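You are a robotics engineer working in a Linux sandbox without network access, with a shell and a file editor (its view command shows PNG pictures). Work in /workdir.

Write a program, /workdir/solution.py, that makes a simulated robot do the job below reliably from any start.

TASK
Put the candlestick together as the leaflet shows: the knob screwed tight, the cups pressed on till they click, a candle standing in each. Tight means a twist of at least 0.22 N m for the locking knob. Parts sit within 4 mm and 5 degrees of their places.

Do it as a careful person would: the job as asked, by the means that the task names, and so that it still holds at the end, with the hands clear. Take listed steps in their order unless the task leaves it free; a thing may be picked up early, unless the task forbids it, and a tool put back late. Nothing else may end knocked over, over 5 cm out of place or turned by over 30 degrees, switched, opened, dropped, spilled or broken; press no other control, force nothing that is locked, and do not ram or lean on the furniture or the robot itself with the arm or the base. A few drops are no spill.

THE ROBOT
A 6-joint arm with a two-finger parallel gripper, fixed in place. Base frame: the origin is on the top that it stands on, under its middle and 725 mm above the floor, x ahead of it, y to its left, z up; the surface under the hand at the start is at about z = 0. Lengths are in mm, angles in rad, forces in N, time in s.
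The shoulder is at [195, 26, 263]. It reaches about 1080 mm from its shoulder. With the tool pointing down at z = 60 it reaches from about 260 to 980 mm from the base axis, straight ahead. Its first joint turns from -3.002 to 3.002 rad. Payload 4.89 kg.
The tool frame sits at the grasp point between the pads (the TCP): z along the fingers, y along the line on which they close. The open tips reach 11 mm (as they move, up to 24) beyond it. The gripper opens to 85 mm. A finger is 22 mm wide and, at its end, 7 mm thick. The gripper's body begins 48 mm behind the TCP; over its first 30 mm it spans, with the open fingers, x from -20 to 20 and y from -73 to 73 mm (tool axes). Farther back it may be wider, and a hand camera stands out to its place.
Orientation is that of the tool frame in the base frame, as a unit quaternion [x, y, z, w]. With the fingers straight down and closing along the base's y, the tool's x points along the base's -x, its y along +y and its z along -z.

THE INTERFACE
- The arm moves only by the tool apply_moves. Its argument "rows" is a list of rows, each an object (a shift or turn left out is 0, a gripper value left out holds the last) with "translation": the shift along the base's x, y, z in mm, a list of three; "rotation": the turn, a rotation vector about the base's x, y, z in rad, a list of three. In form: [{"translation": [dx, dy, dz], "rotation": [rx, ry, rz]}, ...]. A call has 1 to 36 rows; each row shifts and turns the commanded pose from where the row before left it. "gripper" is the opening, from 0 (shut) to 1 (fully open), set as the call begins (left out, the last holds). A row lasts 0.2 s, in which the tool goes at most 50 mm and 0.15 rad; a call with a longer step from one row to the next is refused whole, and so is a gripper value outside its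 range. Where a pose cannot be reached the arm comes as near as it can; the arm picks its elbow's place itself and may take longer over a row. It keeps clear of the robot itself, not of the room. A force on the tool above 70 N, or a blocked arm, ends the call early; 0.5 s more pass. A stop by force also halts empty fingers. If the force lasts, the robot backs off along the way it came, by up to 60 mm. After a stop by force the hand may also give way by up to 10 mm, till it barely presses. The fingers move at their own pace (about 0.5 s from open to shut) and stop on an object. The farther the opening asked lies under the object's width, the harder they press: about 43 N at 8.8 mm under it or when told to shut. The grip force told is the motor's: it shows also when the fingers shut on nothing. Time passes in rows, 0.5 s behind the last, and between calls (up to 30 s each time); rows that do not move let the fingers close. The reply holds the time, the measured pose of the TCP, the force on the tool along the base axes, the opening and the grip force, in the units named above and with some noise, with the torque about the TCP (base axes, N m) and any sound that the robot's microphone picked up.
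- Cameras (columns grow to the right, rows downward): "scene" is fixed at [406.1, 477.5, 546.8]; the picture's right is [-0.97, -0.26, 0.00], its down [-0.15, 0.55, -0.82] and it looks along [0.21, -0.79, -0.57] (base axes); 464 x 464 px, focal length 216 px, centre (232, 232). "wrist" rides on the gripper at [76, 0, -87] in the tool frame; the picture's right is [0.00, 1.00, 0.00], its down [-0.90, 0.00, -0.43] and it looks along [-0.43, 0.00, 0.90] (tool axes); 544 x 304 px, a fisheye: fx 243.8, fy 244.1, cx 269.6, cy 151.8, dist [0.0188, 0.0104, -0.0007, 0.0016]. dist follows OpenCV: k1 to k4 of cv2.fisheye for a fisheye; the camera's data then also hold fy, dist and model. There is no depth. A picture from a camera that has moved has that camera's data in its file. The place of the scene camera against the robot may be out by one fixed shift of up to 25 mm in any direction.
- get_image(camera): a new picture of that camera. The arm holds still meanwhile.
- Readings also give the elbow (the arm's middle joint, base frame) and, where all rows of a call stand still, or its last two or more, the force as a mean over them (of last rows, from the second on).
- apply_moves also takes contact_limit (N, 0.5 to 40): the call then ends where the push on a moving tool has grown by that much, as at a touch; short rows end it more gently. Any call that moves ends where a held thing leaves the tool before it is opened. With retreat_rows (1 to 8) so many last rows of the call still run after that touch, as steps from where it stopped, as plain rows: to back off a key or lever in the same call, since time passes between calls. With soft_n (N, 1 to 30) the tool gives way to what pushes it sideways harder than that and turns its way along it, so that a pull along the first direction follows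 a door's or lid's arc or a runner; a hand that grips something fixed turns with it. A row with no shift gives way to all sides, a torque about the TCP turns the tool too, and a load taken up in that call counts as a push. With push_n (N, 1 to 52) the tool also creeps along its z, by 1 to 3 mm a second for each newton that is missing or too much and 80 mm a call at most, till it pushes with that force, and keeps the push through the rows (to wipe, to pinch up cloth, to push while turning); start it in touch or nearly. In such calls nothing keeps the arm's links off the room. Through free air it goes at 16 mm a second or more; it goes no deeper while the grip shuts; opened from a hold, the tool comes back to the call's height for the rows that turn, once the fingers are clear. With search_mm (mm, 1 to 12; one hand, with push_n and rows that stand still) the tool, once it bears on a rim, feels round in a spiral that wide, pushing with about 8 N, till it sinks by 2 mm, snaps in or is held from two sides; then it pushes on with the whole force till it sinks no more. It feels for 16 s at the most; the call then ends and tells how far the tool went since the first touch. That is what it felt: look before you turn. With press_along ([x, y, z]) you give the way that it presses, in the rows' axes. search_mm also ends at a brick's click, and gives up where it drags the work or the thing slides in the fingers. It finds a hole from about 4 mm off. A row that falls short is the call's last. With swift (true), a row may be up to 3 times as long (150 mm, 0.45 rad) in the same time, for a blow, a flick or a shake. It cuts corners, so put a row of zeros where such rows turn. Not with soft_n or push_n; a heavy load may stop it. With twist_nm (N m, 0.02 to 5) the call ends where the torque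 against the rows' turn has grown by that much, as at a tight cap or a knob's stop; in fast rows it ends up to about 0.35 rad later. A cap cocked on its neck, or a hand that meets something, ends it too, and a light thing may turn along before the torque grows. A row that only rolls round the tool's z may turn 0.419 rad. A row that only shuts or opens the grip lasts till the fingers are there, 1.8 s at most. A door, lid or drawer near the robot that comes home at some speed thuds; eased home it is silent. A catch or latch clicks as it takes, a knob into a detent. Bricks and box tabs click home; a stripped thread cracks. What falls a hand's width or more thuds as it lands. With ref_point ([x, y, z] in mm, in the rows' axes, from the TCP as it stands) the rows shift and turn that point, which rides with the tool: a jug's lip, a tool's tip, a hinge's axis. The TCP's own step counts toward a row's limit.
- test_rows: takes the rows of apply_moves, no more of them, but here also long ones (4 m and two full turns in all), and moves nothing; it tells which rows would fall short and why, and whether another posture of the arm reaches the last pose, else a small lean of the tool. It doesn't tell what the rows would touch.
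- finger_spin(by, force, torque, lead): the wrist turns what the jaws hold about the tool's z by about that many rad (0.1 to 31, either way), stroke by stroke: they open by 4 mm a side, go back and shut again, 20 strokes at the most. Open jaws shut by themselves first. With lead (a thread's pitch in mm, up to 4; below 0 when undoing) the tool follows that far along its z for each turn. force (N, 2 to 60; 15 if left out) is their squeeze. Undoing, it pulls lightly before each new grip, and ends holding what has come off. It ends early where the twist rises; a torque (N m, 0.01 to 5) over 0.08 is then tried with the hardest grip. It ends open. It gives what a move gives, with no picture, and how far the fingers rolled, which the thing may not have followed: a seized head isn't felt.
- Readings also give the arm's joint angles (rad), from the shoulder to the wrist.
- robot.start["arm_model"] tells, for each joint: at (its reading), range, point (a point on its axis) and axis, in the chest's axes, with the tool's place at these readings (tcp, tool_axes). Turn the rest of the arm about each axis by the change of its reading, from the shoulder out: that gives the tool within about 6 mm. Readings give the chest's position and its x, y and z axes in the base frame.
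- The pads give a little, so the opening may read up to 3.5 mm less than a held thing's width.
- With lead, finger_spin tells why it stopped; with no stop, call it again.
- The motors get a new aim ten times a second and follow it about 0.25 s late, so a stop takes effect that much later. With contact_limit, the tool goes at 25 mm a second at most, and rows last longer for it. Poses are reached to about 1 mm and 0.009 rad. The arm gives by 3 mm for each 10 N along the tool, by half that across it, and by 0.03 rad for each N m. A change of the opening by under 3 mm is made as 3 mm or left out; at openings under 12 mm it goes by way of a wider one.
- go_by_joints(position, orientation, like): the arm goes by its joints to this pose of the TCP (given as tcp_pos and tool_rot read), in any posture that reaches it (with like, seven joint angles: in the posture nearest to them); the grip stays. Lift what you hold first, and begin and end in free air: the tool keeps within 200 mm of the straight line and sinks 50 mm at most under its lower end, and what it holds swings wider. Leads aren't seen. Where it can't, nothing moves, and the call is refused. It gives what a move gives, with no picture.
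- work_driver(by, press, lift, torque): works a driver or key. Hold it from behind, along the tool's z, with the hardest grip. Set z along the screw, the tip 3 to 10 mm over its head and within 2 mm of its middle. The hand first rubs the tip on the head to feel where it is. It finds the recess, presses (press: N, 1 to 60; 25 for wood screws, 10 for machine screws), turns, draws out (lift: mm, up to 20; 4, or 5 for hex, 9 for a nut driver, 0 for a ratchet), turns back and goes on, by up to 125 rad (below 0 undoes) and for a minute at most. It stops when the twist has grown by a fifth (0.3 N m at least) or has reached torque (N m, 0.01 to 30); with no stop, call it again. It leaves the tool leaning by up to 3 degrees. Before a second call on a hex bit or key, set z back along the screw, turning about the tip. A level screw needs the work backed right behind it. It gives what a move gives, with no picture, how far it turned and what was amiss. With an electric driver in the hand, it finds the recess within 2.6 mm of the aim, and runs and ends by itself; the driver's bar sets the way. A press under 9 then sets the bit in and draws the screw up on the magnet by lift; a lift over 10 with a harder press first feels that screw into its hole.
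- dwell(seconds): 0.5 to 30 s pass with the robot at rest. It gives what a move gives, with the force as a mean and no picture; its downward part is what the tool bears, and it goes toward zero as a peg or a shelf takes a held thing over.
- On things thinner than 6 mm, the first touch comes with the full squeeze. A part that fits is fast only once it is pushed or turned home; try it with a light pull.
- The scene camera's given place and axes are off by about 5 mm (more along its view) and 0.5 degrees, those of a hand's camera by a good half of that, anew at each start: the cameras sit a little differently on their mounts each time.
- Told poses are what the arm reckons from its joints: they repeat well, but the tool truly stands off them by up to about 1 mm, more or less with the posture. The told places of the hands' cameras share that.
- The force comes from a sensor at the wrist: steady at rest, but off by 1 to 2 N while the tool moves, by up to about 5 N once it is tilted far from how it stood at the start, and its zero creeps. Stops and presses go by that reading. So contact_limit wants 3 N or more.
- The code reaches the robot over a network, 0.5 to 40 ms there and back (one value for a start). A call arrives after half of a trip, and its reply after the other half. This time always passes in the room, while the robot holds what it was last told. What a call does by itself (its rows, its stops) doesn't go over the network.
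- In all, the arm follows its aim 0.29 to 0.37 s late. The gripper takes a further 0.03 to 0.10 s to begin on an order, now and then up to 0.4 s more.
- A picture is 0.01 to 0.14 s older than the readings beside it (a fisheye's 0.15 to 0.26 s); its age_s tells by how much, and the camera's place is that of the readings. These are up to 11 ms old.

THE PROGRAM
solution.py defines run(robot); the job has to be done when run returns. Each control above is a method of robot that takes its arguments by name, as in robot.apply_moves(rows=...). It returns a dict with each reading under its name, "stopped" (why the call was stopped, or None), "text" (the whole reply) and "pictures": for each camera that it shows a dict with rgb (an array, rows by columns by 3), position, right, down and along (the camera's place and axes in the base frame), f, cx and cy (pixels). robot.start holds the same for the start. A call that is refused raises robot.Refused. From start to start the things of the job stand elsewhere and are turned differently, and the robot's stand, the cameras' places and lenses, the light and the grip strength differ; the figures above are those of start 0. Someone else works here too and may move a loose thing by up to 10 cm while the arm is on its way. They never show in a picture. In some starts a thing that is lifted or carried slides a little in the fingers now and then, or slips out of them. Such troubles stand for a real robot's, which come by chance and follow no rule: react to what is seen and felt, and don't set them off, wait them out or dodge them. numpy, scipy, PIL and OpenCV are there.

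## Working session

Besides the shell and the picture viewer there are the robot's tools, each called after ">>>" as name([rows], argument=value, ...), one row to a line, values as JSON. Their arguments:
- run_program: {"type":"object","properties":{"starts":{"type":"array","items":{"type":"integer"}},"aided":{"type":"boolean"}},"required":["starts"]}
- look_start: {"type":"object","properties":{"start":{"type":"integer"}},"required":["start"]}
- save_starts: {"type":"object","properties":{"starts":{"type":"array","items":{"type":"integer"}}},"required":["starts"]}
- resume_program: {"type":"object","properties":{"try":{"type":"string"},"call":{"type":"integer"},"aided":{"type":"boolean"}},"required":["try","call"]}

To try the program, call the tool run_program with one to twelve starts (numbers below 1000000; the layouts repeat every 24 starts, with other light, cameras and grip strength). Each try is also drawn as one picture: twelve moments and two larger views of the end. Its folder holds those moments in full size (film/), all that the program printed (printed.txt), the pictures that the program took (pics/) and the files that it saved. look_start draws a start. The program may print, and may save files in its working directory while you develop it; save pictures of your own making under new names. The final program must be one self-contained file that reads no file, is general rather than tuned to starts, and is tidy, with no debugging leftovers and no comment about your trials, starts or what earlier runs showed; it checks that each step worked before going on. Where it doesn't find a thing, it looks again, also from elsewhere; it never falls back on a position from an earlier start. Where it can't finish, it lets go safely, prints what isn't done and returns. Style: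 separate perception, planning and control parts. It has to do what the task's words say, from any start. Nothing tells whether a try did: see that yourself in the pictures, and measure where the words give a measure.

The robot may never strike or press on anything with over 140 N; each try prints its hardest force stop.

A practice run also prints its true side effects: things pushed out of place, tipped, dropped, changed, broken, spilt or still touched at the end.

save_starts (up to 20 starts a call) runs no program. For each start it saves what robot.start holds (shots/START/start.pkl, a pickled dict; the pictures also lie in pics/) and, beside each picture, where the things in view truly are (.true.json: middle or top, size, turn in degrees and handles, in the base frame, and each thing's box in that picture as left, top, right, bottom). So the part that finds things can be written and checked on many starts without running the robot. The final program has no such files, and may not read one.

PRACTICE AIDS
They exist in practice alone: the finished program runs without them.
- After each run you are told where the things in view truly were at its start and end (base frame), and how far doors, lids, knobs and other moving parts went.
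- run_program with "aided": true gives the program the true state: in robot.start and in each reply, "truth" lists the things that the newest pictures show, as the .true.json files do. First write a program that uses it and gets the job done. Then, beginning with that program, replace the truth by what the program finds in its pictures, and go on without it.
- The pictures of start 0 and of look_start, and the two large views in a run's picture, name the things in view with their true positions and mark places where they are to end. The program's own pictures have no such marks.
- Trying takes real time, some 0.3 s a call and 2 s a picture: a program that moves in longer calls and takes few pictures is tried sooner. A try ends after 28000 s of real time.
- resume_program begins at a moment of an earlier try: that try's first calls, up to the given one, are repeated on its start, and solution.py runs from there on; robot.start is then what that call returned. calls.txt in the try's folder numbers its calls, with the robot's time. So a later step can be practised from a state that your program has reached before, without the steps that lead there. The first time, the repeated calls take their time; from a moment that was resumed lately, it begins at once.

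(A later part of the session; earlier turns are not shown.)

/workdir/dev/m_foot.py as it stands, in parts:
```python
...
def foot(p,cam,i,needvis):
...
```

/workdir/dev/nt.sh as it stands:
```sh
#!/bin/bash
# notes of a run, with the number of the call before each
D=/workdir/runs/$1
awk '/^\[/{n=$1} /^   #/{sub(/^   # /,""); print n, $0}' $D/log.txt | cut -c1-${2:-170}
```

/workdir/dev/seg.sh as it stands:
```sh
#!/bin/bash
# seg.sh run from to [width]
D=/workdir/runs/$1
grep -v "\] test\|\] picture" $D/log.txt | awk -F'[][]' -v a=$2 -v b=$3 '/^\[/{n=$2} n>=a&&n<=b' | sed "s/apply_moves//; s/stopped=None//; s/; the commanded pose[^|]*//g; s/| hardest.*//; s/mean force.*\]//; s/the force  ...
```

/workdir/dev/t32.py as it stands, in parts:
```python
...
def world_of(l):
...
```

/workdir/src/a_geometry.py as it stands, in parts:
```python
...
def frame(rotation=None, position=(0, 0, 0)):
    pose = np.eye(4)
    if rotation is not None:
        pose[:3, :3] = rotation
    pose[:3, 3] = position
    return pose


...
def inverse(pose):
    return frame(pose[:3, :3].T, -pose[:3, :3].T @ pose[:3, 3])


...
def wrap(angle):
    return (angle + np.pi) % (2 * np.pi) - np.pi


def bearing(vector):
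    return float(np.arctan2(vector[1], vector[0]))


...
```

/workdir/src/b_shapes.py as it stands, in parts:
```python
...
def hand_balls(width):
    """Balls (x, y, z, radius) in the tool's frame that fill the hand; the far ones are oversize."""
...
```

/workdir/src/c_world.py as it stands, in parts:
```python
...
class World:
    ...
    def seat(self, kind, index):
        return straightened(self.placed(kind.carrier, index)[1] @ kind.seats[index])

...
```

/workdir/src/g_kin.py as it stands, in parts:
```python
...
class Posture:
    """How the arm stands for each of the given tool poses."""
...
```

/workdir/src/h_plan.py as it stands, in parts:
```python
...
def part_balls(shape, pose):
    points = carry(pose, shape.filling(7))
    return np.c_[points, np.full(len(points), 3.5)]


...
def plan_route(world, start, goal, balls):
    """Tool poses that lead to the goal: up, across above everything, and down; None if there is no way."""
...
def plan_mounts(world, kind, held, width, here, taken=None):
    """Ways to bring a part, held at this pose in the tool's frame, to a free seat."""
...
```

```bash
cd /workdir; cat dev/t32.py; cat src/j_scout.py
```

```text
from lib import *
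import collections
KN={'candlestick arm':ARMS,'taper candle':CANDLES,'locking knob':KNOBS,'candle cup':CUPS}
class FakeChart:
    X,Y=Chart.X,Chart.Y
    def layer(s,*a): return np.ones(s.X.shape,np.float32)
def truth_of(l):
    T=[]
    for d in glob.glob('/workdir/shots/*'):
        s=int(os.path.basename(d))
        if s%24==l:
            for t in layout(s):
                if not any(u['name']==t['name'] and norm(np.array(u['centre'])-t['centre'])<15 for u in T): T.append(t)
    return T
O={**pickle.load(open('/tmp/taba.pkl','rb')),**pickle.load(open('/tmp/tabb.pkl','rb'))}
def world_of(l):
    T=truth_of(l); w=World(); w.chart=FakeChart()
    for t in T:
        n=t['name']; c=t['centre']; y=deg(t['yaw'])
        if n in KN:
            k=KN[n]
            if t['tilt']<3: w.loose.append(Part(k,resting(k.shape,c,y*bool(k.shape.period),0,t['foot_top_z'][0])))
        elif 'foot' in n: w.foot=upright(*c[:2],0,y)
        elif n=='leaflet': L=upright(*c[:2],0,y+np.pi/2); w.fixtures.update({LEAFLET:L,WALL:L})
        elif n=='arm holder': w.holders[ARM_RACK]=upright(*c[:2],0,y+np.pi/2)
        elif n=='cup holder': w.holders[CUP_RACK]=upright(*c[:2],0,y)
        elif n=='candle holder': w.holders[CANDLE_RACK]=upright(*c[:2],0,y)
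    d=[d for r,d in O.items() if int(r.split('start')[1])%24==l][-1]; w.widen_table(d['b0']); w.widen_table(d['b1']); w.fixtures.update({LEAFLET:d['L'],WALL:d['L']})
    return w
def room(a,r): 
    return w.beyond.distance(Posture(np.array(line(a,*r))).elbow).min()
if __name__=='__main__':
  for s in map(int,sys.argv[1:]):
    w=world_of(s); here=frame(pointing_down(0),(450,-200,300)); out=[]; RR=[]; t0=time.time()
    if w.foot is None: print(s,'no foot'); continue
    for k in KINDS:
        out.append(k.name+':')
        for p in sorted([p for p in w.loose if p.kind is k],key=lambda p:norm(p.middle-w.foot[:3,3])):
            P=plan_picks(w,p,here)
            if not P: out.append(f'NONE{p.middle.round()}T{np.degrees(tilt_of(p.pose)):.0f}'); continue
            n=next((n for n,b in enumerate(P[:40]) if (r:=plan_route(w,here,backed(b.tool,STANDOFF),hand_balls(round(b.grip.width+SPARE))))),-1)
            b=P[n]; w.loose.remove(p); M=plan_mounts(w,k,inverse(b.grip.pose),b.grip.width,b.tool)
            if r: RR.append(room(here,r))
            o=f'{b.cost:.0f}'+(f'{b.grip.family[1:3]}' if b.grip.family[2] else '')+('R' if b.grip.family[3]==180 else '')+(f'#{n}' if n else '')
            if not M:
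                M=plan_put_downs(w,k,inverse(b.grip.pose),b.grip.width,b.tool,free_places(w),tilt_of(p.pose)); o+=f'->down{np.degrees(tilt_of(M[0].tool@inverse(b.grip.pose))):.0f}'
            balls=np.vstack([hand_balls(round(b.grip.width)),part_balls(k.shape,inverse(b.grip.pose))])
            n=next((n for n,m in enumerate(M[:40]) if (r:=plan_route(w,backed(b.tool,40,b.lift),backed(m.tool,0,k.hover),balls))),-1)
            if r: RR.append(room(backed(b.tool,40,b.lift),r))
            o+=f'@{n}' if n else ''; M=M[n:]
            out.append(o); here=backed(M[0].tool,STANDOFF)
            i=M[0].index if M[0].index is not None else w.free_seats(k)[0]
            w.mounted[k,i]=inverse(w.foot)@w.seat(k,i)
        for i in w.free_seats(k): w.mounted[k,i]=inverse(w.foot)@w.seat(k,i)
    print(s,' '.join(out),f'{time.time()-t0:.0f}s room',np.sort(RR)[:3].round(),flush=True)
# ======================================================================================
# Control: looking for things
# ======================================================================================

def facing(point):
    """The camera's heading over a point when the wrist is not rolled."""
    return float(Posture.swing_for(point))


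def towards(point, nearest, farthest):
    """The place on the table under a point, brought within these distances of the shoulder."""
    offset = (point - SHOULDER) * [1, 1, 0]
    return SHOULDER * [1, 1, 0] + unit(offset) * np.clip(norm(offset), nearest, farthest)


class Scout:
    """Takes the camera to where things can be seen, and keeps the world up to date."""

    def __init__(self, hand, world):
        self.hand, self.world = hand, world
        self.misses = []        # (kind, place) where a close look showed no such part
        self.twists = deque([0.0, 0.8, -0.5])       # after a miss, the next close look is from other sides

    def view(self, target, heading, lean, distance, floor=HEADROOM):
        """A picture of the target from the wished viewpoint or the nearest free one."""
        hand = self.hand
        opening = None if hand.held else LOOKING_OPENING
        poses = plan_viewpoints(self.world, target, heading, lean, distance, hand.balls(opening), floor)
        hand.travel([[pose] for pose in poses], opening)
        view = hand.look()
        if hand.held:
            view.own_parts.append((hand.held.kind.shape, view.tool @ hand.held.pose))
        return view

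    def overview(self, place, heading):
        """A picture of the table round a place, from high up."""
        target = towards(place, 330, 850)
        return self.view(target, heading + np.pi * (abs(wrap(heading - facing(target))) > 2.2), -0.3, 420)

    def views_over(self, place):
        """Two pictures of a place on the table, from above all that may stand there."""
        return [self.view(place, facing(place) + side, -0.3, 450, self.world.top()) for side in (0.8, -0.8)]

    def views_round(self, target, distance, twist=0.0, floor=HEADROOM):
        """Three pictures of the target, from different sides."""
        sides = [(-1.6, -0.3), (0.0, 0.35), (1.6, 0.0)][::1 if Posture(self.hand.pose).roll > 0 else -1]
        return [self.view(target, facing(target) + side + twist, lean, distance, floor) for side, lean in sides]

    def lookouts(self):
        """Places all round the work, to look at when something is missing."""
        home = bearing((self.hand.pose if self.world.foot is None else self.world.foot)[:3, 3] - SHOULDER)
        return [SHOULDER + radius * level(home + swing)
                for swing in (0, 0.6, -0.6, 1.2, -1.2) for radius in (380, 700) if abs(home + swing) < 2.1]

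    def take_off(self):
        """Rise over all that may stand on the table and swing to the front; gives a place on the table there."""
        pose = self.hand.pose
        swing = float(Posture(pose).swing)
        angle, lift = np.clip(swing, -1.45, -0.3) - swing, max(330 - pose[2, 3], 0)
        poses = [shifted(turned(pose, share * angle * UP, SHOULDER), min(3 * share, 1) * lift * UP)
                 for share in np.linspace(0, 1, 7)[1:]]
        self.hand.move(*[within_reach(self.world, pose) for pose in poses], opening=LOOKING_OPENING)
        return towards(self.hand.pose[:3, 3], 400, 430)

    def first_look(self, place, side):
        """A picture from high over a place, for when nothing is known of the table yet."""
        rotation = pointing_down(facing(place) + side, -0.15)
        poses = [frame(rotation, place + height * UP) for height in (400, 330, 470)]
        self.hand.travel([[within_reach(self.world, pose)] for pose in poses])
        return self.hand.look()

    def place_leaflet(self, views):
        """Find the leaflet, and with it the wall behind it; False if these views do not show it."""
        pose = find_leaflet(Chart(views, STAND))
        note('leaflet', pose is not None and (pose[:2, 3], np.degrees(bearing(pose[:3, 0]))))  #DEV
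        if pose is not None:
            self.world.fixtures.update({LEAFLET: pose, WALL: pose})
        return pose is not None

    def survey(self):
        """Find the leaflet and the foot, calibrate the camera on the foot, and find the parts."""
        hand, world, given = self.hand, self.world, self.hand.robot.start
        scene = View(given['pictures']['scene'], Optics())
        first = [scene, View(given['pictures']['wrist'], hand.optics, given['grip_width'])]
        start = self.take_off()
        views = [self.first_look(start, side) for side in (0.75, -0.75)]
        hand.optics.learn_cast(views, towards(start, 0, 300))
        scene.optics.learn_cast([scene], towards(start, 0, 300))
        if not self.place_leaflet(first + views):
            views += [self.first_look(start, side) for side in (-2.2, 2.2)]
            self.place_leaflet(first + views)
        world.widen_table(Chart(first + views, world.surroundings()).bare_table())
        views += self.find_foot(first + views, self.calibrate)
        chart = Chart(views, world.surroundings() + world.candlestick())
        racks = [carry(pose, kind.shape.middle) for kind in (CANDLES, ARMS)
                 for _, pose in chart.spot(kind.shape, height=kind.raised, least=0.1)[:1]]
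        heading = bearing(racks[0] - racks[-1]) + np.pi / 2 if racks else facing(start)
        places = racks[:1] + [world.foot[:3, 3]] + racks[1:]
        views += [self.overview(place + 80 * unit((start - place) * [1, 1, 0]), heading) for place in places]
        self.place_leaflet(first + views)
        self.take_stock(views)

    def calibrate(self, guess):
        views = self.views_round(guess[:3, 3] + 90 * UP, 170)
        fit = calibrate_on_foot(views, guess)
        if fit.quality <= SURE:
            self.hand.optics.error = np.eye(4)
        return fit, views

    def find_foot(self, views, measure):
        """Spot the foot in these views or in new ones, and measure it from close by; gives the close views."""
        world, tried = self.world, []
        for looks, lookout in enumerate(self.lookouts()):
            least = max(0.22 - 0.04 * looks, 0.1)
            spots = [pose for _, pose in Chart(views, world.surroundings()).spot(FOOT.plate, least=least)
                     if 200 < norm((pose[:3, 3] - SHOULDER)[:2]) < 850
                     and sum(norm(pose[:3, 3] - place) < 15 for place in tried) < 2]
            if not spots:
                views = views + [self.overview(lookout, facing(lookout) + 0.8)]
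                continue
            tried.append(spots[0][:3, 3])
            fit, close = measure(spots[0])
            note('foot', tried[-1], fit.quality, fit.pose[:3, 3], self.hand.optics.error[:3, 3])  #DEV
            if fit.quality > SURE:
                world.move_foot(fit.pose)
                return close
            views = self.views_over(tried[-1])      # it may have been moved since the older pictures
        raise Setback('the foot was not found')

    def find_foot_again(self):
        """Find the foot after it has been moved."""
        world, former, top = self.world, self.world.foot, self.world.top()

        def measure(guess):
            guess = frame(former[:3, :3], guess[:3, 3])
            views = self.views_round(guess[:3, 3] + 90 * UP, top + 120, floor=top)
            return fit_foot(views, guess, [(kind.shape, guess @ pose) for (kind, _), pose in world.mounted.items()]), views

        self.find_foot(self.views_over(former[:3, 3]), measure)

    def take_stock(self, views, fallen=None):
        """Find the loose parts anew; those of one kind may have fallen over."""
        world = self.world
        world.chart = chart = Chart(views, world.surroundings() + world.candlestick())
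        world.widen_table(chart.bare_table())
        world.loose = []
        for kind in (ARMS, CANDLES, KNOBS, CUPS):
            def ruled_out(place):
                misses = sum(other is kind and norm((place - missed)[:2]) < 25 for other, missed in self.misses)
                return misses > 1 or world.beyond.distance(place) < 10

            count = len(world.free_seats(kind))
            parts = spot_parts(chart, kind, count, ruled_out, kind is fallen) if count else []
            world.loose += sorted(parts, key=lambda part: norm(part.middle - world.foot[:3, 3]))
            if kind.holder:
                self.place_holder(kind, parts)
            if kind is CANDLES:
                chart.cover([part.solid for part in parts if part.sure])
        mug = spot_near(chart, MUG, [world.foot[:3, 3]], 900, 0.2)
        if mug is not None:
            world.fixtures[MUG] = mug

    def place_holder(self, kind, parts):
        """Find the rack near its standing parts; once it is known, only parts that stand in it tell of it."""
        world = self.world
        telling = [part.middle for part in parts if tilt_of(part.pose) < 0.3
                   and (kind.holder not in world.holders or part.sure and kind.shape.underside(part.pose) > 8)]
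        pose = spot_near(world.chart, kind.holder, telling, 500 if kind is CUPS else 100, 0.3) if telling else None
        if pose is not None:
            world.holders[kind.holder] = pose

    def search(self, kind, near=None):
        """Look over the table again for parts of a kind, first round a given place; True if one is found."""
        if near is not None and self.search_seats(kind, near, 60):
            return True
        world, places = self.world, [] if near is None else [near]
        for place in [part.middle for part in world.loose] + [world.foot[:3, 3]]:
            if all(norm((place - other)[:2]) > 190 for other in places):
                places.append(place)
        views = [self.overview(places[0], facing(places[0]) - 0.9)]
        views += [self.overview(place, facing(place) + 0.9) for place in places]
        further = self.lookouts()
        while True:
            self.take_stock(views, kind)
            if any([part.sure and tilt_of(part.pose) < 0.3 or self.examine(part) for part in world.loose_parts(kind)]):
                return True
            if not further:
                self.misses = []
                return self.search_seats(kind, world.foot[:3, 3], np.inf)
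            views += [self.overview(place, facing(place) + side) for place, side in zip(further, (0.7, -0.7))]
            further = further[2:]

    def search_seats(self, kind, near, reach):
        """Look whether a part has come to rest on a free seat near a place."""
        for index in self.world.free_seats(kind):
            part = Part(kind, self.world.seat(kind, index), sure=False)
            if norm((part.middle - near)[:2]) < reach:
                self.world.loose.insert(0, part)
                if self.examine(part):
                    return True
        return False

    def examine(self, part):
        """Look at a loose part from three sides to learn how it lies; False, and forget it, if it is not there."""
        world, kind = self.world, part.kind
        views = self.views_round(part.middle, 230, self.twists[0])
        for shape, pose in world.holders.items():
            if shape.distance(carry(inverse(pose), part.middle[None]))[0] < 60:
                fit = best_fit(shape, [pose], views, [6, 6, 0.1, 0, 0, 0.06], [other.solid for other in world.loose])
                note('holder', fit.quality, fit.pose[:3, 3] - pose[:3, 3])  #DEV
                world.holders[shape] = fit.pose if fit.quality > 0.3 else pose
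        fit = fit_anyhow(kind, part.pose, views, world.solids(part))
        note('examined', kind.name, fit.quality, carry(fit.pose, kind.shape.middle), np.degrees(tilt_of(fit.pose)))  #DEV
        twin = any(overlap((kind.shape, fit.pose), solid) > 0.5 for solid in world.solids(part) if solid[0] is kind.shape)
        if fit.quality < SURE or twin:
            self.misses.append((kind, part.middle))
            self.twists.rotate(-1)
            world.forget(part)
            return False
        standing = tilt_of(fit.pose) < deg(4) and kind.shape.underside(fit.pose) < 20
        pose = straightened(fit.pose, carry(fit.pose, kind.shape.middle)) if standing else fit.pose
        part.pose, part.sure = levelled(kind.shape, shifted(pose, max(-kind.shape.underside(pose), 0) * UP)), True
        world.forget(*[other for other in world.loose if not other.sure and overlap(other.solid, part.solid) > 0.05])
        if part not in world.loose:
            world.loose.insert(0, part)
        return True

    def confirm(self, kind, index, views):
        """Check that a mounted part sits at its seat; if not, it counts as loose again."""
        world = self.world
        seat = world.placed(kind, index)[1]
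        fit = fit_in_place(kind.shape, seat, views, world.candlestick((kind, index)))
        note('confirm', kind.name, index, fit.quality, (inverse(seat) @ fit.pose)[:3, 3], np.degrees(tilt_of(fit.pose)))  #DEV
        if fit.quality > SURE and sits_at(kind.shape, fit.pose, seat):
            return True
        self.find_foot_again()
        seat = world.placed(kind, index)[1]
        part, was = Part(kind, seat, sure=False), world.mounted.pop((kind, index))
        world.loose.insert(0, part)
        if self.examine(part) and sits_at(kind.shape, part.pose, seat):
            world.forget(part)
            world.mounted[kind, index] = was
        return (kind, index) in world.mounted
```

```bash
cd /workdir/dev; cat > t40.py <<'E'
from t32 import *
w=world_of(4)
w.loose=[p for p in w.loose if p.kind is not ARMS]
print(np.degrees(bearing(w.foot[:3,0])))
for i in range(4):
    if abs(wrap(bearing(w.seat(ARMS,i)[:3,0])-deg(105)))>0.3: w.mounted[ARMS,i]=inverse(w.foot)@w.seat(ARMS,i)
here=frame(Rotation.from_quat([0.988,-0.156,0.001,0]).as_matrix(),[364.8,-11.9,120.3])
g=[g for g in ARMS.grips if g.family==(55,20,0,180,10.0)][0]
held=inverse(g.pose)
M=plan_mounts(w,ARMS,held,10,here); print(len(M))
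balls=np.vstack([hand_balls(10),part_balls(ARM,held)])
r=plan_route(w,here,M[0].way[0],balls)
P=Posture(np.array([here]+r))
for p,a,b,c in zip([here]+r,P.roll,P.swing,P.rearing): print(p[:3,3].round(),round(a,3),round(b,3),round(c))
E
python3 t40.py
```

```text
-165.0
1
[365. -12. 120.] 2.96 -0.494 48
[365. -12. 140.] 2.96 -0.494 81
[399.  87. 207.] -2.971 -0.142 96
[405.  77. 207.] -2.865 -0.168 91
[410.  67. 207.] -2.759 -0.195 87
[416.  56. 207.] -2.653 -0.224 82
[421.  45. 207.] -2.548 -0.254 78
[425.  34. 207.] -2.457 -0.281 75
[429.  21. 207.] -2.351 -0.314 71
[431.  10. 207.] -2.261 -0.343 69
[434.  -5. 207.] -2.155 -0.379 66
[435. -17. 207.] -2.064 -0.411 64
[436. -30. 207.] -1.974 -0.443 62
[436. -43. 207.] -1.883 -0.477 61
[434. -59. 207.] -1.777 -0.518 60
[432. -73. 207.] -1.687 -0.554 59
[429. -86. 207.] -1.596 -0.59 59
[ 426. -100.  207.] -1.505 -0.627 59
[ 421. -113.  207.] -1.415 -0.665 60
[ 416. -126.  207.] -1.324 -0.703 61
[ 409. -139.  207.] -1.233 -0.742 63
[ 402. -151.  207.] -1.143 -0.781 65
[ 395. -162.  207.] -1.052 -0.82 68
[ 386. -173.  207.] -0.962 -0.859 71
[ 378. -184.  207.] -0.871 -0.899 74
[ 368. -194.  207.] -0.78 -0.938 78
[ 358. -202.  207.] -0.69 -0.977 82
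[ 348. -211.  207.] -0.599 -1.015 86
[ 338. -218.  207.] -0.508 -1.054 91
[ 328. -225.  207.] -0.418 -1.092 96
[ 317. -230.  207.] -0.327 -1.129 101
[ 307. -236.  207.] -0.236 -1.166 107
[ 296. -240.  207.] -0.146 -1.203 113
[ 286. -244.  207.] -0.055 -1.238 119
[ 276. -247.  207.] 0.035 -1.274 125
[ 276. -247.  160.] 0.035 -1.274 76
```

```bash
cd /workdir; dev/nt.sh 032_start346 200 | grep -v "spot\|leaflet" | head -120; cat runs/032_start346/printed.txt
```

```text
[16] foot [305.0 -175.0 0.0] 0.97 [310.6 -170.5 0.0] [6.0 -0.1 -4.3]
[28] pick arm (45 20 0 0 10.00) 14 0.82 [2.1 -0.1 -0.0] [415.2 107.8 39.9]
[29] at grip [-0.0 -0.9 0.0]
[34] held arm 0.89 [0.0 0.4 -0.8] [-0.0 -0.1 -0.3]
[34] carrier 0 0.93 [0.2 -0.3 0.0] [-0.0 -0.0 0.1]
[36] insert arm 0.58 [-0.5 -0.1] [-0.7 2.0 0.9]
[39] confirm arm 0 0.81 [-3.7 0.2 2.1] 2.42
[42] pick arm (45 20 0 0 10.00) 16 0.87 [2.7 -0.0 -0.0] [392.3 142.9 39.9]
[43] at grip [0.3 -0.1 0.1]
[48] held arm 0.87 [-0.3 0.3 2.9] [0.0 4.8 -0.3]
[48] carrier 3 0.86 [-0.3 0.6 0.0] [-0.0 0.0 0.1]
[51] held arm 0.86 [-0.2 -0.0 0.4] [0.0 0.0 -0.0]
[51] carrier 3 0.91 [0.1 -0.2 -0.1] [0.0 0.0 -0.3]
[53] insert arm 20.14 [-0.1 0.6] [-0.3 0.9 -0.4]
[54] pushed 0.24 [0.2 0.2] [-0.6 1.5 3.3]
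[57] confirm arm 3 0.72 [-3.9 0.3 2.1] 2.42
[60] pick arm (55 20 10 0 10.00) 30 0.75 [2.7 -0.4 -0.1] [369.2 178.3 39.9]
[61] at grip [0.8 -0.7 -0.2]
[66] held arm 0.78 [0.7 0.3 -3.0] [-0.1 0.1 -0.2]
[66] carrier 2 0.85 [0.4 0.3 -0.1] [0.0 -0.0 0.2]
[68] insert arm 2.22 [0.4 -0.5] [-0.5 0.5 -0.4]
[71] confirm arm 2 0.77 [-3.5 -0.2 1.9] 2.30
[74] pick arm (55 20 10 0 10.00) 42 0.82 [2.8 -0.7 -0.5] [346.5 212.9 40.2]
[75] at grip [-0.1 0.3 0.2]
[80] held arm 0.72 [0.6 0.4 -2.0] [-0.1 0.1 -0.2]
[80] carrier 1 0.96 [0.2 -0.9 -0.0] [-0.0 -0.0 -0.0]
[82] insert arm 0.84 [-0.4 -0.4] [-0.6 1.6 -0.7]
[85] confirm arm 1 0.73 [-1.6 -1.0 1.1] 1.45
[88] pick knob (0 11 0 None 32.30) 4 0.80 [2.1 -0.5 0.3] [251.3 245.7 19.0]
[89] at grip [0.6 0.0 -0.1]
[94] held knob 0.71 [-0.0 0.1 -0.7] [0.1 0.2 -0.0]
[94] carrier 0 0.93 [-0.4 0.4 -0.0] [-0.0 -0.0 0.1]
[96] insert knob 8.47 [-0.4 0.2] [-2.7 0.2 0.1]
[134] knob 0.66
[139] pick cup (0 10 0 None 26.90) 1 0.71 [0.3 0.8 0.1] [557.2 -163.3 17.4]
[140] at grip [0.4 -0.1 0.6]
[145] held cup 0.75 [-0.4 -0.0 -0.2] [-0.0 -0.2 0.0]
[145] carrier 3 0.28 [-0.5 -7.4 -0.6] [-0.7 -0.5 -0.3]
[160] foot [310.0 -170.0 0.0] 0.84 [309.8 -169.3 -0.2] [6.0 -0.1 -4.3]
[163] held cup 0.73 [-0.4 0.0 0.5] [-0.0 -0.1 -0.0]
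[163] carrier 0 0.83 [0.5 -1.1 -1.0] [-0.1 -0.7 0.3]
[165] insert cup -0.07 [-0.0 -0.2] [0.7 0.5 2.8]
[177] holder 0.86 [-4.4 2.2 -0.3]
[177] examined cup 0.66 [625.1 -211.8 16.2] 49.98
[180] pick cup (0 10 -50 None 26.90) 91 0.62 [-0.2 0.4 -0.1] [625.1 -211.8 17.1]
[181] at grip [-0.1 -0.0 1.0]
[186] held cup 0.86 [-1.9 0.3 0.9] [0.0 0.1 0.0]
[188] put down cup 0.00 [0.3 -0.2 2.5]
[193] pick cup (0 10 0 None 26.90) 1 0.75 [1.7 1.0 -0.0] [460.0 -340.0 17.6]
[194] at grip [-0.8 -0.0 0.3]
[199] held cup 0.76 [-0.8 0.1 0.1] [0.0 -0.1 0.0]
[199] carrier 3 0.69 [-0.7 -0.5 -0.4] [0.1 0.0 0.5]
[201] insert cup 9.47 [-0.3 0.1] [0.1 0.4 -0.4]
[202] pushed 1.07 [-0.6 -0.2] [-0.2 0.4 -0.9]
[208] pick cup (0 10 -20 None 26.90) 22 0.80 [0.7 -3.3 0.4] [751.0 -80.3 17.2]
[209] at grip [-0.1 0.2 0.1]
[214] held cup 0.86 [1.4 0.2 -1.1] [-0.0 -0.1 -0.0]
[214] carrier 1 0.67 [-1.2 -2.2 0.2] [-0.6 0.1 0.8]
[216] insert cup 2.50 [0.3 0.2] [0.4 -0.1 2.8]
[229] holder 0.91 [-1.4 0.3 -0.5]
[229] examined cup 0.74 [719.7 -358.8 18.9] 66.81
[232] pick cup (0 10 50 None 26.90) 93 0.64 [0.4 -0.5 -0.1] [719.7 -358.8 19.0]
[233] at grip [-0.1 0.0 -0.0]
[238] held cup 0.57 [1.1 -0.1 -0.6] [0.0 0.1 -0.0]
[240] put down cup 0.00 [0.1 -0.5 0.3]
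[245] pick cup (0 10 -20 None 26.90) 27 0.63 [0.5 -0.4 -0.2] [490.0 -370.0 17.6]
[246] at grip [0.4 -0.9 0.1]
[251] held cup 0.78 [-0.6 0.1 5.0] [0.0 -0.0 0.0]
[251] carrier 2 0.86 [-1.0 0.6 0.1] [0.6 0.0 0.6]
[254] held cup 0.84 [-0.1 -0.0 0.2] [0.0 -0.0 0.0]
[254] carrier 2 0.77 [0.2 0.5 0.2] [0.1 0.1 -0.1]
[256] insert cup 2.74 [-0.6 0.1] [0.7 0.1 3.4]
[263] pick candle (0 20 0 None 19.80) 0 0.93 [1.5 -2.1 0.1] [674.6 -127.7 54.1]
[264] at grip [0.4 -0.1 0.2]
[269] held candle 0.86 [0.2 -0.0 0.4] [-0.1 0.0 -0.0]
[269] carrier 0 0.74 [-0.3 -0.9 -0.2] [-0.1 0.7 -0.0]
[271] insert candle -1.28 [0.2 -0.7] [-0.5 -0.7 1.7]
[274] confirm candle 0 0.82 [-1.2 3.0 -0.2] 2.38
[277] pick candle (0 20 0 None 19.80) 0 0.92 [-2.3 -0.8 0.4] [711.9 -166.3 53.7]
[278] at grip [0.8 0.2 0.5]
[283] held candle 0.88 [0.3 -0.0 0.5] [0.3 0.1 0.0]
[283] carrier 3 0.56 [0.4 0.4 -0.0] [-0.0 0.3 -0.0]
[285] insert candle 0.33 [-0.4 -0.2] [0.0 0.6 1.3]
[288] confirm candle 3 0.94 [-0.2 -0.1 -0.3] 0.22
[291] pick candle (0 20 0 None 19.80) 16 0.92 [-0.8 -0.9 0.3] [743.7 -203.0 53.7]
[292] at grip [0.3 -0.2 -0.0]
[297] held candle 0.81 [0.1 0.0 -0.5] [0.2 0.1 0.0]
[297] carrier 2 0.65 [0.3 0.2 0.0] [-0.7 0.6 0.0]
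[299] insert candle -0.07 [-0.2 -1.0] [0.1 -0.2 1.1]
[302] confirm candle 2 0.80 [-0.1 1.0 -0.4] 0.33
[305] pick candle (0 20 -30 None 19.80) 21 0.79 [-1.9 -1.2 0.2] [778.1 -239.9 53.8]
[306] at grip [0.3 0.4 0.2]
[311] held candle 0.69 [6.8 0.7 2.2] [78.0 -152.4 40.8]
[311] carrier 1 0.73 [-0.3 -1.3 -0.0] [-0.0 -0.0 -0.0]
[314] held candle 0.78 [-6.6 -0.7 -2.3] [-77.7 152.2 -41.0]
[317] held candle 0.79 [0.5 0.1 -0.6] [-0.0 0.0 -0.0]
[319] put down candle 0.00 [0.0 0.2 0.8]
[324] pick candle (0 20 -30 None 19.80) 19 0.84 [0.8 -0.1 -0.0] [490.0 -370.0 48.0]
[325] at grip [-0.4 -1.0 0.2]
[330] held candle 0.60 [3.8 0.2 2.8] [-0.0 6.8 -0.0]
[330] carrier 1 0.75 [0.9 -0.1 -0.0] [-0.0 -0.0 -0.0]
[333] held candle 0.63 [-3.0 -0.1 -2.9] [-0.1 -6.9 -0.0]
[333] carrier 1 0.81 [-0.6 0.5 -0.1] [0.0 -0.0 -0.0]
[336] held candle 0.63 [0.5 0.1 -0.5] [-0.0 0.0 -0.0]
[336] carrier 1 0.71 [0.0 0.3 0.0] [0.1 -0.1 0.0]
[338] insert candle 0.95 [-0.2 0.0] [0.2 1.5 2.6]
[341] confirm candle 1 0.78 [0.2 -1.0 0.1] 0.35
[350] confirm candle 0 0.83 [1.5 -0.3 -0.9] 0.42
[350] confirm candle 1 0.83 [0.0 0.2 0.3] 0.37
[350] confirm candle 2 0.73 [-0.3 0.9 -0.0] 0.19
[350] confirm candle 3 0.69 [-0.5 1.0 0.1] 0.29
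The candlestick is put together.
```

```bash
cd /workdir; dev/seg.sh 032_start346 94 137 330 | cut -c1-330; echo ------; dev/seg.sh 032_start346 214 222 400;  dev/seg.sh 032_start346 254 261 400; dev/seg.sh 032_start346 163 170 400;  dev/seg.sh 032_start346 199 207 400
```

```text
[95] t=206.8  3 {} p=[310.9, -170.9, 156.4] q=[-1.052, -0.25] F=[0.5, -0.4, -0.2] M=[0.06, 0.08, 0.0] w=32.8 g=38.7  
[96] t=208.3  7 {contact_limit: 5} p=[310.3, -171.0, 145.3] q=[-1.052, -0.213] F=[-1.3, 0.6, 0.5] M=[0.02, 0.08, 0.01] w=32.8 g=38.8 stopped=stopped in row 5: TOUCH
   # insert knob 8.47 [-0.4 0.2] [-2.7 0.2 0.1]
[97] t=212.4  17 {twist_nm: 0.12} p=[310.1, -169.6, 144.9] q=[-1.059, -0.22] F=[-4.1, 1.7, 3.0] M=[0.01, 0.07, 0.03] w=32.8 g=39.1  
[98] t=214.2  2 {gripper: 0.52} p=[310.1, -169.6, 144.9] q=[-1.061, -0.22] F=[0.3, 0.5, -0.2] M=[-0.04, 0.02, 0.01] w=45.2 g=0.0  
[99] t=216.5  8 {} p=[310.8, -170.4, 143.8] q=[-1.052, -0.208] F=[0.4, 0.3, 0.1] M=[-0.02, 0.06, 0.0] w=45.2 g=0.0  
[100] t=217.4  1 {} p=[309.0, -170.4, 144.8] q=[-1.061, -0.218] F=[1.0, 0.2, 0.7] M=[0.01, 0.14, -0.02] w=45.2 g=0.1  
[101] t=218.9  3 {gripper: 0.24} p=[310.1, -170.4, 145.3] q=[-1.059, -0.218] F=[4.1, 0.2, 0.8] M=[0.01, 0.04, 0.0] w=32.8 g=38.7  
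[102] t=222.6  13 {twist_nm: 0.1} p=[310.5, -170.4, 144.2] q=[-1.059, -0.215] F=[3.7, -1.6, -0.7] M=[-0.02, 0.11, 0.03] w=32.8 g=38.4  
[103] t=223.9  2 {gripper: 0.52} p=[309.5, -169.7, 143.9] q=[-1.061, -0.216] F=[1.4, 0.2, 0.2] M=[-0.02, 0.17, 0.01] w=44.8 g=0.1  
[104] t=227.4  14 {} p=[309.4, -170.0, 143.5] q=[-1.058, -0.215] F=[0.8, 1.0, -0.6] M=[-0.14, 0.11, -0.01] w=44.8 g=0.1  
[105] t=228.4  1 {} p=[310.1, -170.4, 143.8] q=[-1.059, -0.215] F=[0.7, 0.1, -0.5] M=[-0.02, 0.08, 0.0] w=44.8 g=0.0  
[106] t=229.9  3 {gripper: 0.24} p=[310.1, -170.3, 144.3] q=[-1.059, -0.218] F=[0.6, 0.5, -0.3] M=[-0.08, 0.14, 0.0] w=32.4 g=37.0  
[107] t=235.6  13 {twist_nm: 0.1} p=[310.2, -170.3, 143.3] q=[-1.061, -0.213] F=[0.0, -1.0, 0.2] M=[0.09, 0.01, 0.05] w=32.0 g=37.6  
[108] t=236.9  2 {gripper: 0.52} p=[310.2, -170.3, 143.3] q=[-1.061, -0.213] F=[0.0, -0.9, -0.1] M=[0.14, 0.0, 0.01] w=44.4 g=0.0  
[109] t=240.4  14 {} p=[309.8, -170.9, 142.9] q=[-1.059, -0.209] F=[1.1, 0.0, 0.1] M=[0.0, 0.15, -0.01] w=44.4 g=0.0  
[110] t=241.3  1 {} p=[310.5, -170.0, 142.8] q=[-1.056, -0.209] F=[0.8, -0.2, 0.3] M=[0.04, 0.12, 0.01] w=44.4 g=0.1  
[111] t=242.9  3 {gripper: 0.24} p=[310.1, -169.9, 143.0] q=[-1.056, -0.209] F=[-1.2, 2.0, 1.5] M=[-0.02, 0.32, 0.0] w=32.0 g=37.6  
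[112] t=247.0  13 {twist_nm: 0.1} p=[310.1, -170.1, 142.0] q=[-1.056, -0.204] F=[-3.1, 2.9, 3.9] M=[-0.08, 0.05, 0.04] w=31.6 g=37.8  
[113] t=248.7  2 {gripper: 0.52} p=[310.1, -170.0, 142.0] q=[-1.056, -0.206] F=[-0.2, 0.4, 0.2] M=[-0.05, -0.04, 0.0] w=45.2 g=0.1  
[114] t=252.2  14 {} p=[310.9, -170.5, 141.0] q=[-1.054, -0.199] F=[0.5, 1.0, -1.0] M=[-0.15, 0.07, 0.0] w=45.2 g=0.1  
[115] t=253.2  1 {} p=[310.1, -170.0, 141.9] q=[-1.056, -0.206] F=[0.3, 0.1, -0.5] M=[0.0, 0.05, 0.0] w=45.2 g=0.1  
[116] t=254.7  3 {gripper: 0.24} p=[310.2, -170.2, 142.1] q=[-1.056, -0.206] F=[0.3, -0.3, -0.1] M=[0.08, 0.03, -0.01] w=32.4 g=36.1  
[117] t=260.4  13 {twist_nm: 0.1} p=[310.1, -170.1, 141.3] q=[-1.056, -0.202] F=[0.3, 0.0, 0.1] M=[-0.01, 0.04, 0.04] w=32.4 g=36.5  
[118] t=261.7  2 {gripper: 0.52} p=[310.1, -170.1, 141.2] q=[-1.056, -0.202] F=[0.5, -0.2, -0.2] M=[0.04, 0.08, 0.0] w=44.8 g=0.1  
[119] t=265.2  14 {} p=[309.9, -170.4, 140.9] q=[-1.056, -0.201] F=[0.2, 0.8, -0.5] M=[-0.09, 0.02, -0.01] w=44.8 g=0.0  
[120] t=266.1  1 {} p=[309.9, -170.4, 140.9] q=[-1.056, -0.201] F=[0.7, 0.5, -0.6] M=[-0.04, 0.09, 0.0] w=44.8 g=0.0  
[121] t=267.6  3 {gripper: 0.24} p=[310.1, -170.4, 141.2] q=[-1.056, -0.202] F=[1.4, 0.3, 0.4] M=[-0.05, 0.01, -0.02] w=32.8 g=38.5  
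[122] t=273.0  13 {twist_nm: 0.1} p=[310.4, -170.2, 140.0] q=[-1.058, -0.199] F=[-1.0, 1.1, 5.1] M=[-0.1, -0.1, 0.05] w=32.8 g=38.7  
[123] t=274.3  2 {gripper: 0.52} p=[310.4, -170.4, 139.0] q=[-1.058, -0.195] F=[0.1, -0.2, 0.1] M=[0.05, 0.02, 0.01] w=45.2 g=0.1  
[124] t=277.8  14 {} p=[310.6, -170.3, 138.6] q=[-1.056, -0.192] F=[0.5, 0.0, 0.1] M=[0.02, 0.07, 0.02] w=45.2 g=0.0  
[125] t=278.7  1 {} p=[310.0, -170.6, 140.1] q=[-1.059, -0.199] F=[0.5, 0.1, -0.4] M=[0.01, 0.06, 0.01] w=45.2 g=0.1  
[126] t=280.2  3 {gripper: 0.24} p=[310.0, -170.7, 140.4] q=[-1.058, -0.199] F=[0.2, 0.1, 0.6] M=[-0.02, 0.13, 0.01] w=32.8 g=39.1  
[127] t=283.9  13 {twist_nm: 0.1} p=[310.7, -170.6, 139.4] q=[-1.056, -0.194] F=[2.1, 3.9, 3.1] M=[-0.04, 0.14, 0.06] w=32.8 g=39.3  
[128] t=285.7  2 {gripper: 0.52} p=[310.7, -170.5, 139.4] q=[-1.056, -0.194] F=[0.9, 0.4, -0.5] M=[-0.04, 0.13, 0.02] w=45.2 g=0.1  
[129] t=289.2  14 {} p=[310.3, -171.1, 139.0] q=[-1.056, -0.192] F=[-0.4, 0.1, 0.1] M=[0.01, -0.06, 0.0] w=45.2 g=0.0  
[130] t=290.1  1 {} p=[310.1, -169.9, 138.3] q=[-1.056, -0.194] F=[0.5, 0.6, -0.1] M=[-0.07, 0.08, 0.02] w=45.2 g=0.1  
[131] t=292.0  3 {gripper: 0.24} p=[310.2, -169.8, 138.4] q=[-1.054, -0.192] F=[0.4, 0.3, 0.5] M=[0.0, 0.05, 0.01] w=32.4 g=37.8  
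[132] t=295.1  13 {twist_nm: 0.1} p=[310.1, -170.4, 137.3] q=[-1.058, -0.19] F=[-0.4, 2.9, 4.6] M=[-0.16, -0.06, -0.23] w=32.4 g=37.3 stopped=stopped in row 10: the torque grew by the amount asked
[133] t=296.4  2 {gripper: 0.52} p=[310.1, -170.4, 137.3] q=[-1.058, -0.19] F=[0.4, -0.3, 0.3] M=[0.06, 0.06, 0.02] w=44.8 g=0.0  
[134] t=310.1 finger_spin 0 {by: 12, force: 20, torque: 0.3, lead: 1.25} p=[309.3, -169.2, 137.5] q=[-1.059, -0.195] F=[1.8, -0.1, -0.7] M=[0.03, 0.25, 0.0] w=47.2 g=0.0 stopped=the twist at the wrist rose to the torque asked for  | fingers rolled: 0.209 | strokes: 2 
   # knob 0.66
[135] t=311.2  2 {gripper: 0.59} p=[309.3, -169.2, 137.5] q=[-1.059, -0.194] F=[1.7, -0.1, -0.5] M=[0.03, 0.23, 0.0] w=51.2 g=0.0  
[136] t=312.9  5 {} p=[309.2, -169.2, 208.1] q=[-1.059, -0.398] F=[1.9, 0.0, -0.1] M=[0.0, 0.27, -0.02] w=51.2 g=0.1  
------
[215] t=448.9  4 {} p=[302.2, -58.0, 163.0] q=[-0.475, -0.253] F=[0.0, -0.7, -0.4] M=[0.11, -0.03, -0.04] w=26.8 g=38.5  
[216] t=450.8  7 {contact_limit: 5} p=[302.0, -58.1, 145.6] q=[-0.476, -0.194] F=[0.9, -0.5, 2.4] M=[0.11, 0.04, -0.06] w=26.8 g=38.9 stopped=stopped in row 7: TOUCH
   # insert cup 2.50 [0.3 0.2] [0.4 -0.1 2.8]
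[217] t=453.2  9 {contact_limit: 25} p=[302.8, -58.1, 143.2] q=[-0.475, -0.183] F=[1.2, 1.4, 3.7] M=[0.07, 0.05, -0.05] w=26.8 g=39.2 stopped=stopped in row 9: TOUCH
[218] t=454.3  2 {} p=[301.9, -57.9, 143.7] q=[-0.476, -0.187] F=[1.0, -1.0, 0.7] M=[0.13, 0.05, -0.07] w=26.8 g=39.1  
[219] t=455.6  2 {gripper: 0.52} p=[301.9, -57.9, 143.6] q=[-0.476, -0.187] F=[1.0, -0.9, -0.3] M=[0.12, 0.11, -0.08] w=44.8 g=0.0  
[220] t=457.4  5 {} p=[321.0, -44.4, 209.3] q=[-0.407, -0.302] F=[0.8, -0.5, -1.0] M=[0.07, 0.12, -0.06] w=44.8 g=0.1  
[222] t=461.2  15 {gripper: 0.16} p=[711.2, -377.0, 138.6] q=[-0.703, 0.77] F=[1.6, -0.4, 0.1] M=[0.06, 0.23, 0.0] w=13.6 g=0.0  
[255] t=534.1  3 {} p=[199.3, -185.7, 170.1] q=[-1.67, -0.403] F=[2.2, 0.5, -0.4] M=[-0.1, 0.31, 0.1] w=26.8 g=38.7  
[256] t=536.0  7 {contact_limit: 5} p=[198.8, -186.0, 152.9] q=[-1.679, -0.361] F=[2.3, -0.4, 2.1] M=[0.02, 0.28, 0.08] w=26.8 g=39.2 stopped=stopped in row 7: TOUCH
   # insert cup 2.74 [-0.6 0.1] [0.7 0.1 3.4]
[257] t=538.5  9 {contact_limit: 25} p=[198.7, -188.0, 146.7] q=[-1.681, -0.333] F=[-1.2, 0.5, 24.5] M=[0.15, 0.25, 0.13] w=26.8 g=38.7  heard: snap
[258] t=539.6  2 {} p=[198.8, -186.1, 147.5] q=[-1.679, -0.346] F=[1.3, -1.5, 2.5] M=[-0.04, 0.39, 0.04] w=26.8 g=39.3  
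[259] t=540.9  2 {gripper: 0.52} p=[199.2, -185.5, 147.3] q=[-1.682, -0.342] F=[2.7, -0.2, -0.5] M=[0.03, 0.37, 0.11] w=44.8 g=0.1  
[260] t=542.6  5 {} p=[189.3, -208.2, 212.5] q=[-1.709, -0.422] F=[1.7, 0.4, -0.9] M=[-0.06, 0.23, 0.06] w=44.8 g=0.1  
[164] t=354.2  3 {} p=[417.8, -158.8, 163.7] q=[-0.766, -0.01] F=[0.8, 0.2, -0.3] M=[-0.01, 0.11, 0.0] w=26.8 g=38.9  
[165] t=356.2  7 {contact_limit: 5} p=[417.7, -158.4, 143.7] q=[-0.759, 0.044] F=[1.0, -0.1, 2.1] M=[0.05, 0.08, 0.02] w=26.8 g=38.6 stopped=stopped in row 7: TOUCH
   # insert cup -0.07 [-0.0 -0.2] [0.7 0.5 2.8]
[166] t=358.7  9 {contact_limit: 25} p=[418.1, -158.6, 141.8] q=[-0.761, 0.049] F=[1.3, -0.9, 1.2] M=[-0.01, -0.1, 0.06] w=26.8 g=38.6 stopped=stopped in row 9: TOUCH
[167] t=360.0  2 {gripper: 0.52} p=[417.6, -158.0, 141.6] q=[-0.761, 0.047] F=[1.1, -0.8, -0.2] M=[0.12, 0.14, 0.01] w=44.8 g=0.0  
[168] t=361.8  5 {} p=[417.6, -157.3, 210.9] q=[-0.757, -0.115] F=[0.6, -0.8, -0.7] M=[0.11, 0.07, -0.01] w=44.8 g=0.1  
[170] t=364.0  7 {gripper: 0.16} p=[603.4, -245.5, 174.7] q=[-0.651, 0.408] F=[0.1, -0.7, -1.0] M=[0.09, 0.03, 0.0] w=13.6 g=0.1  
[200] t=420.0  4 {} p=[322.2, -276.9, 162.7] q=[-1.175, -0.035] F=[0.8, 0.4, -0.9] M=[-0.02, 0.11, 0.01] w=26.8 g=38.8  
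[201] t=421.6  8 {contact_limit: 5} p=[322.2, -277.1, 152.0] q=[-1.175, -0.007] F=[0.8, -0.4, -0.5] M=[0.03, 0.21, -0.02] w=26.8 g=38.9 stopped=stopped in row 5: TOUCH
   # insert cup 9.47 [-0.3 0.1] [0.1 0.4 -0.4]
[202] t=423.9  9 {contact_limit: np.float64(15.4)} p=[321.9, -277.4, 143.6] q=[-1.175, 0.017] F=[0.5, -0.4, -1.0] M=[-0.06, 0.2, 0.03] w=26.8 g=38.7 stopped=stopped in row 9: TOUCH
   # pushed 1.07 [-0.6 -0.2] [-0.2 0.4 -0.9]
[203] t=426.2  9 {contact_limit: 25} p=[322.1, -277.4, 143.2] q=[-1.175, 0.019] F=[0.5, 0.5, 0.7] M=[0.02, 0.15, 0.0] w=26.8 g=38.8 stopped=stopped in row 9: TOUCH
[204] t=427.5  2 {gripper: 0.52} p=[322.1, -277.4, 143.2] q=[-1.175, 0.019] F=[1.1, -0.6, 0.2] M=[0.08, 0.16, 0.01] w=44.8 g=0.1  
[205] t=429.2  5 {} p=[321.8, -276.6, 213.0] q=[-1.175, -0.148] F=[1.0, -0.6, -0.2] M=[0.09, 0.14, -0.02] w=44.8 g=0.2  
[207] t=436.6  20 {gripper: 0.52} p=[775.9, -94.9, 107.6] q=[-0.34, 0.908] F=[0.8, -1.5, 0.2] M=[0.18, 0.09, -0.06] w=44.8 g=0.0  
   # pick cup (0 10 -20 None 26.90) 22 0.80 [0.7 -3.3 0.4] [751.0 -80.3 17.2]
```

```bash
cd /workdir; grep -n "^\[\(166\|202\|203\|217\|257\|132\|134\)\] t=" runs/032_start346/log.txt | sed 's/R=.*F=/F=/' | cut -c1-600; cat dev/chk.py; ls runs/032_start346/film
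```

```text
173:[132] t=295.1 apply_moves 13 {'twist_nm': 0.1} p=[310.1, -170.4, 137.3] F=[-0.4, 2.9, 4.6] M=[-0.16, -0.06, -0.23] w=32.4 g=37.3 stopped=stopped in row 10: the torque grew by the amount asked; the commanded pose is now the measured one stopped in row 10: the torque grew by the amount asked; the commanded pose is now the measured one
175:[134] t=310.1 finger_spin 0 {'by': 12, 'force': 20, 'torque': 0.3, 'lead': 1.25} p=[309.3, -169.2, 137.5] F=[1.8, -0.1, -0.7] M=[0.03, 0.25, 0.0] w=47.2 g=0.0 stopped=the twist at the wrist rose to the torque asked for mean force: [1.66, 0.06, -0.61] | fingers rolled: 0.209 | strokes: 2 | stopped: the twist at the wrist rose to the torque asked for
216:[166] t=358.7 apply_moves 9 {'contact_limit': 25} p=[418.1, -158.6, 141.8] F=[1.3, -0.9, 1.2] M=[-0.01, -0.1, 0.06] w=26.8 g=38.6 stopped=stopped in row 9: the force on the tool changed by as much as was asked; the commanded pose now lies on the row's line, as far along as the tool got heard: snap | stopped in row 9: the force on the tool changed by as much as was asked; the commanded pose now lies on the row's line, as far along as the tool got
263:[202] t=423.9 apply_moves 9 {'contact_limit': np.float64(15.4)} p=[321.9, -277.4, 143.6] F=[0.5, -0.4, -1.0] M=[-0.06, 0.2, 0.03] w=26.8 g=38.7 stopped=stopped in row 9: the force on the tool changed by as much as was asked; the commanded pose now lies on the row's line, as far along as the tool got heard: snap | stopped in row 9: the force on the tool changed by as much as was asked; the commanded pose now lies on the row's line, as far along as the tool got
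265:[203] t=426.2 apply_moves 9 {'contact_limit': 25} p=[322.1, -277.4, 143.2] F=[0.5, 0.5, 0.7] M=[0.02, 0.15, 0.0] w=26.8 g=38.8 stopped=stopped in row 9: the force on the tool changed by as much as was asked; the commanded pose now lies on the row's line, as far along as the tool got stopped in row 9: the force on the tool changed by as much as was asked; the commanded pose now lies on the row's line, as far along as the tool got
284:[217] t=453.2 apply_moves 9 {'contact_limit': 25} p=[302.8, -58.1, 143.2] F=[1.2, 1.4, 3.7] M=[0.07, 0.05, -0.05] w=26.8 g=39.2 stopped=stopped in row 9: the force on the tool changed by as much as was asked; the commanded pose now lies on the row's line, as far along as the tool got heard: snap | stopped in row 9: the force on the tool changed by as much as was asked; the commanded pose now lies on the row's line, as far along as the tool got
337:[257] t=538.5 apply_moves 9 {'contact_limit': 25} p=[198.7, -188.0, 146.7] F=[-1.2, 0.5, 24.5] M=[0.15, 0.25, 0.13] w=26.8 g=38.7 stopped=None heard: snap
import sys,re,glob
for D in sorted(glob.glob(f'/workdir/runs/{sys.argv[1]}*')):
    L=open(D+'/log.txt').read().split('\n')
    heard=[re.search(r'heard:[^|]*',l).group(0) for l in L if 'heard:' in l]
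    snaps=sum('snap' in h or 'click' in h for h in heard); other=[h for h in heard if not('snap' in h or 'click' in h)]
    spin=[re.search(r'stopped=(.*?)(\||$)',l).group(1)[:110] for l in L if 'finger_spin' in l]
    N=[l[5:] for l in L if l.startswith('   # ')]
    q=lambda key,i:[float(n.split()[i]) for n in N if n.startswith(key)]
    ins=sum(n.startswith('insert') for n in N)
    F=max(max(abs(float(x)) for x in re.search(r'F=\[(.*?)\]',l).group(1).split(',')) for l in L if ' F=[' in l)
    print(D.split('/')[-1],'snaps',snaps,'other',other,'inserts',ins,'exam',sum(n.startswith('examined') for n in N),'down',sum(n.startswith('put down') for n in N),'foot',len(q('foot',4)),'minq held %.2f carrier %.2f confirm %.2f'%(min(q('held',2),default=0),min(q('carrier',2),default=0),min(q('confirm',3),default=0)),'Fmax',F,'knob',q('knob',1),[n[8:] for n in N if n.startswith('SETBACK')])
    if '-v' in sys.argv: print('    ',spin)
00_0s.png
01_29s.png
02_80s.png
03_108s.png
04_139s.png
05_179s.png
06_227s.png
07_284s.png
08_368s.png
09_461s.png
10_573s.png
11_723s.png
```

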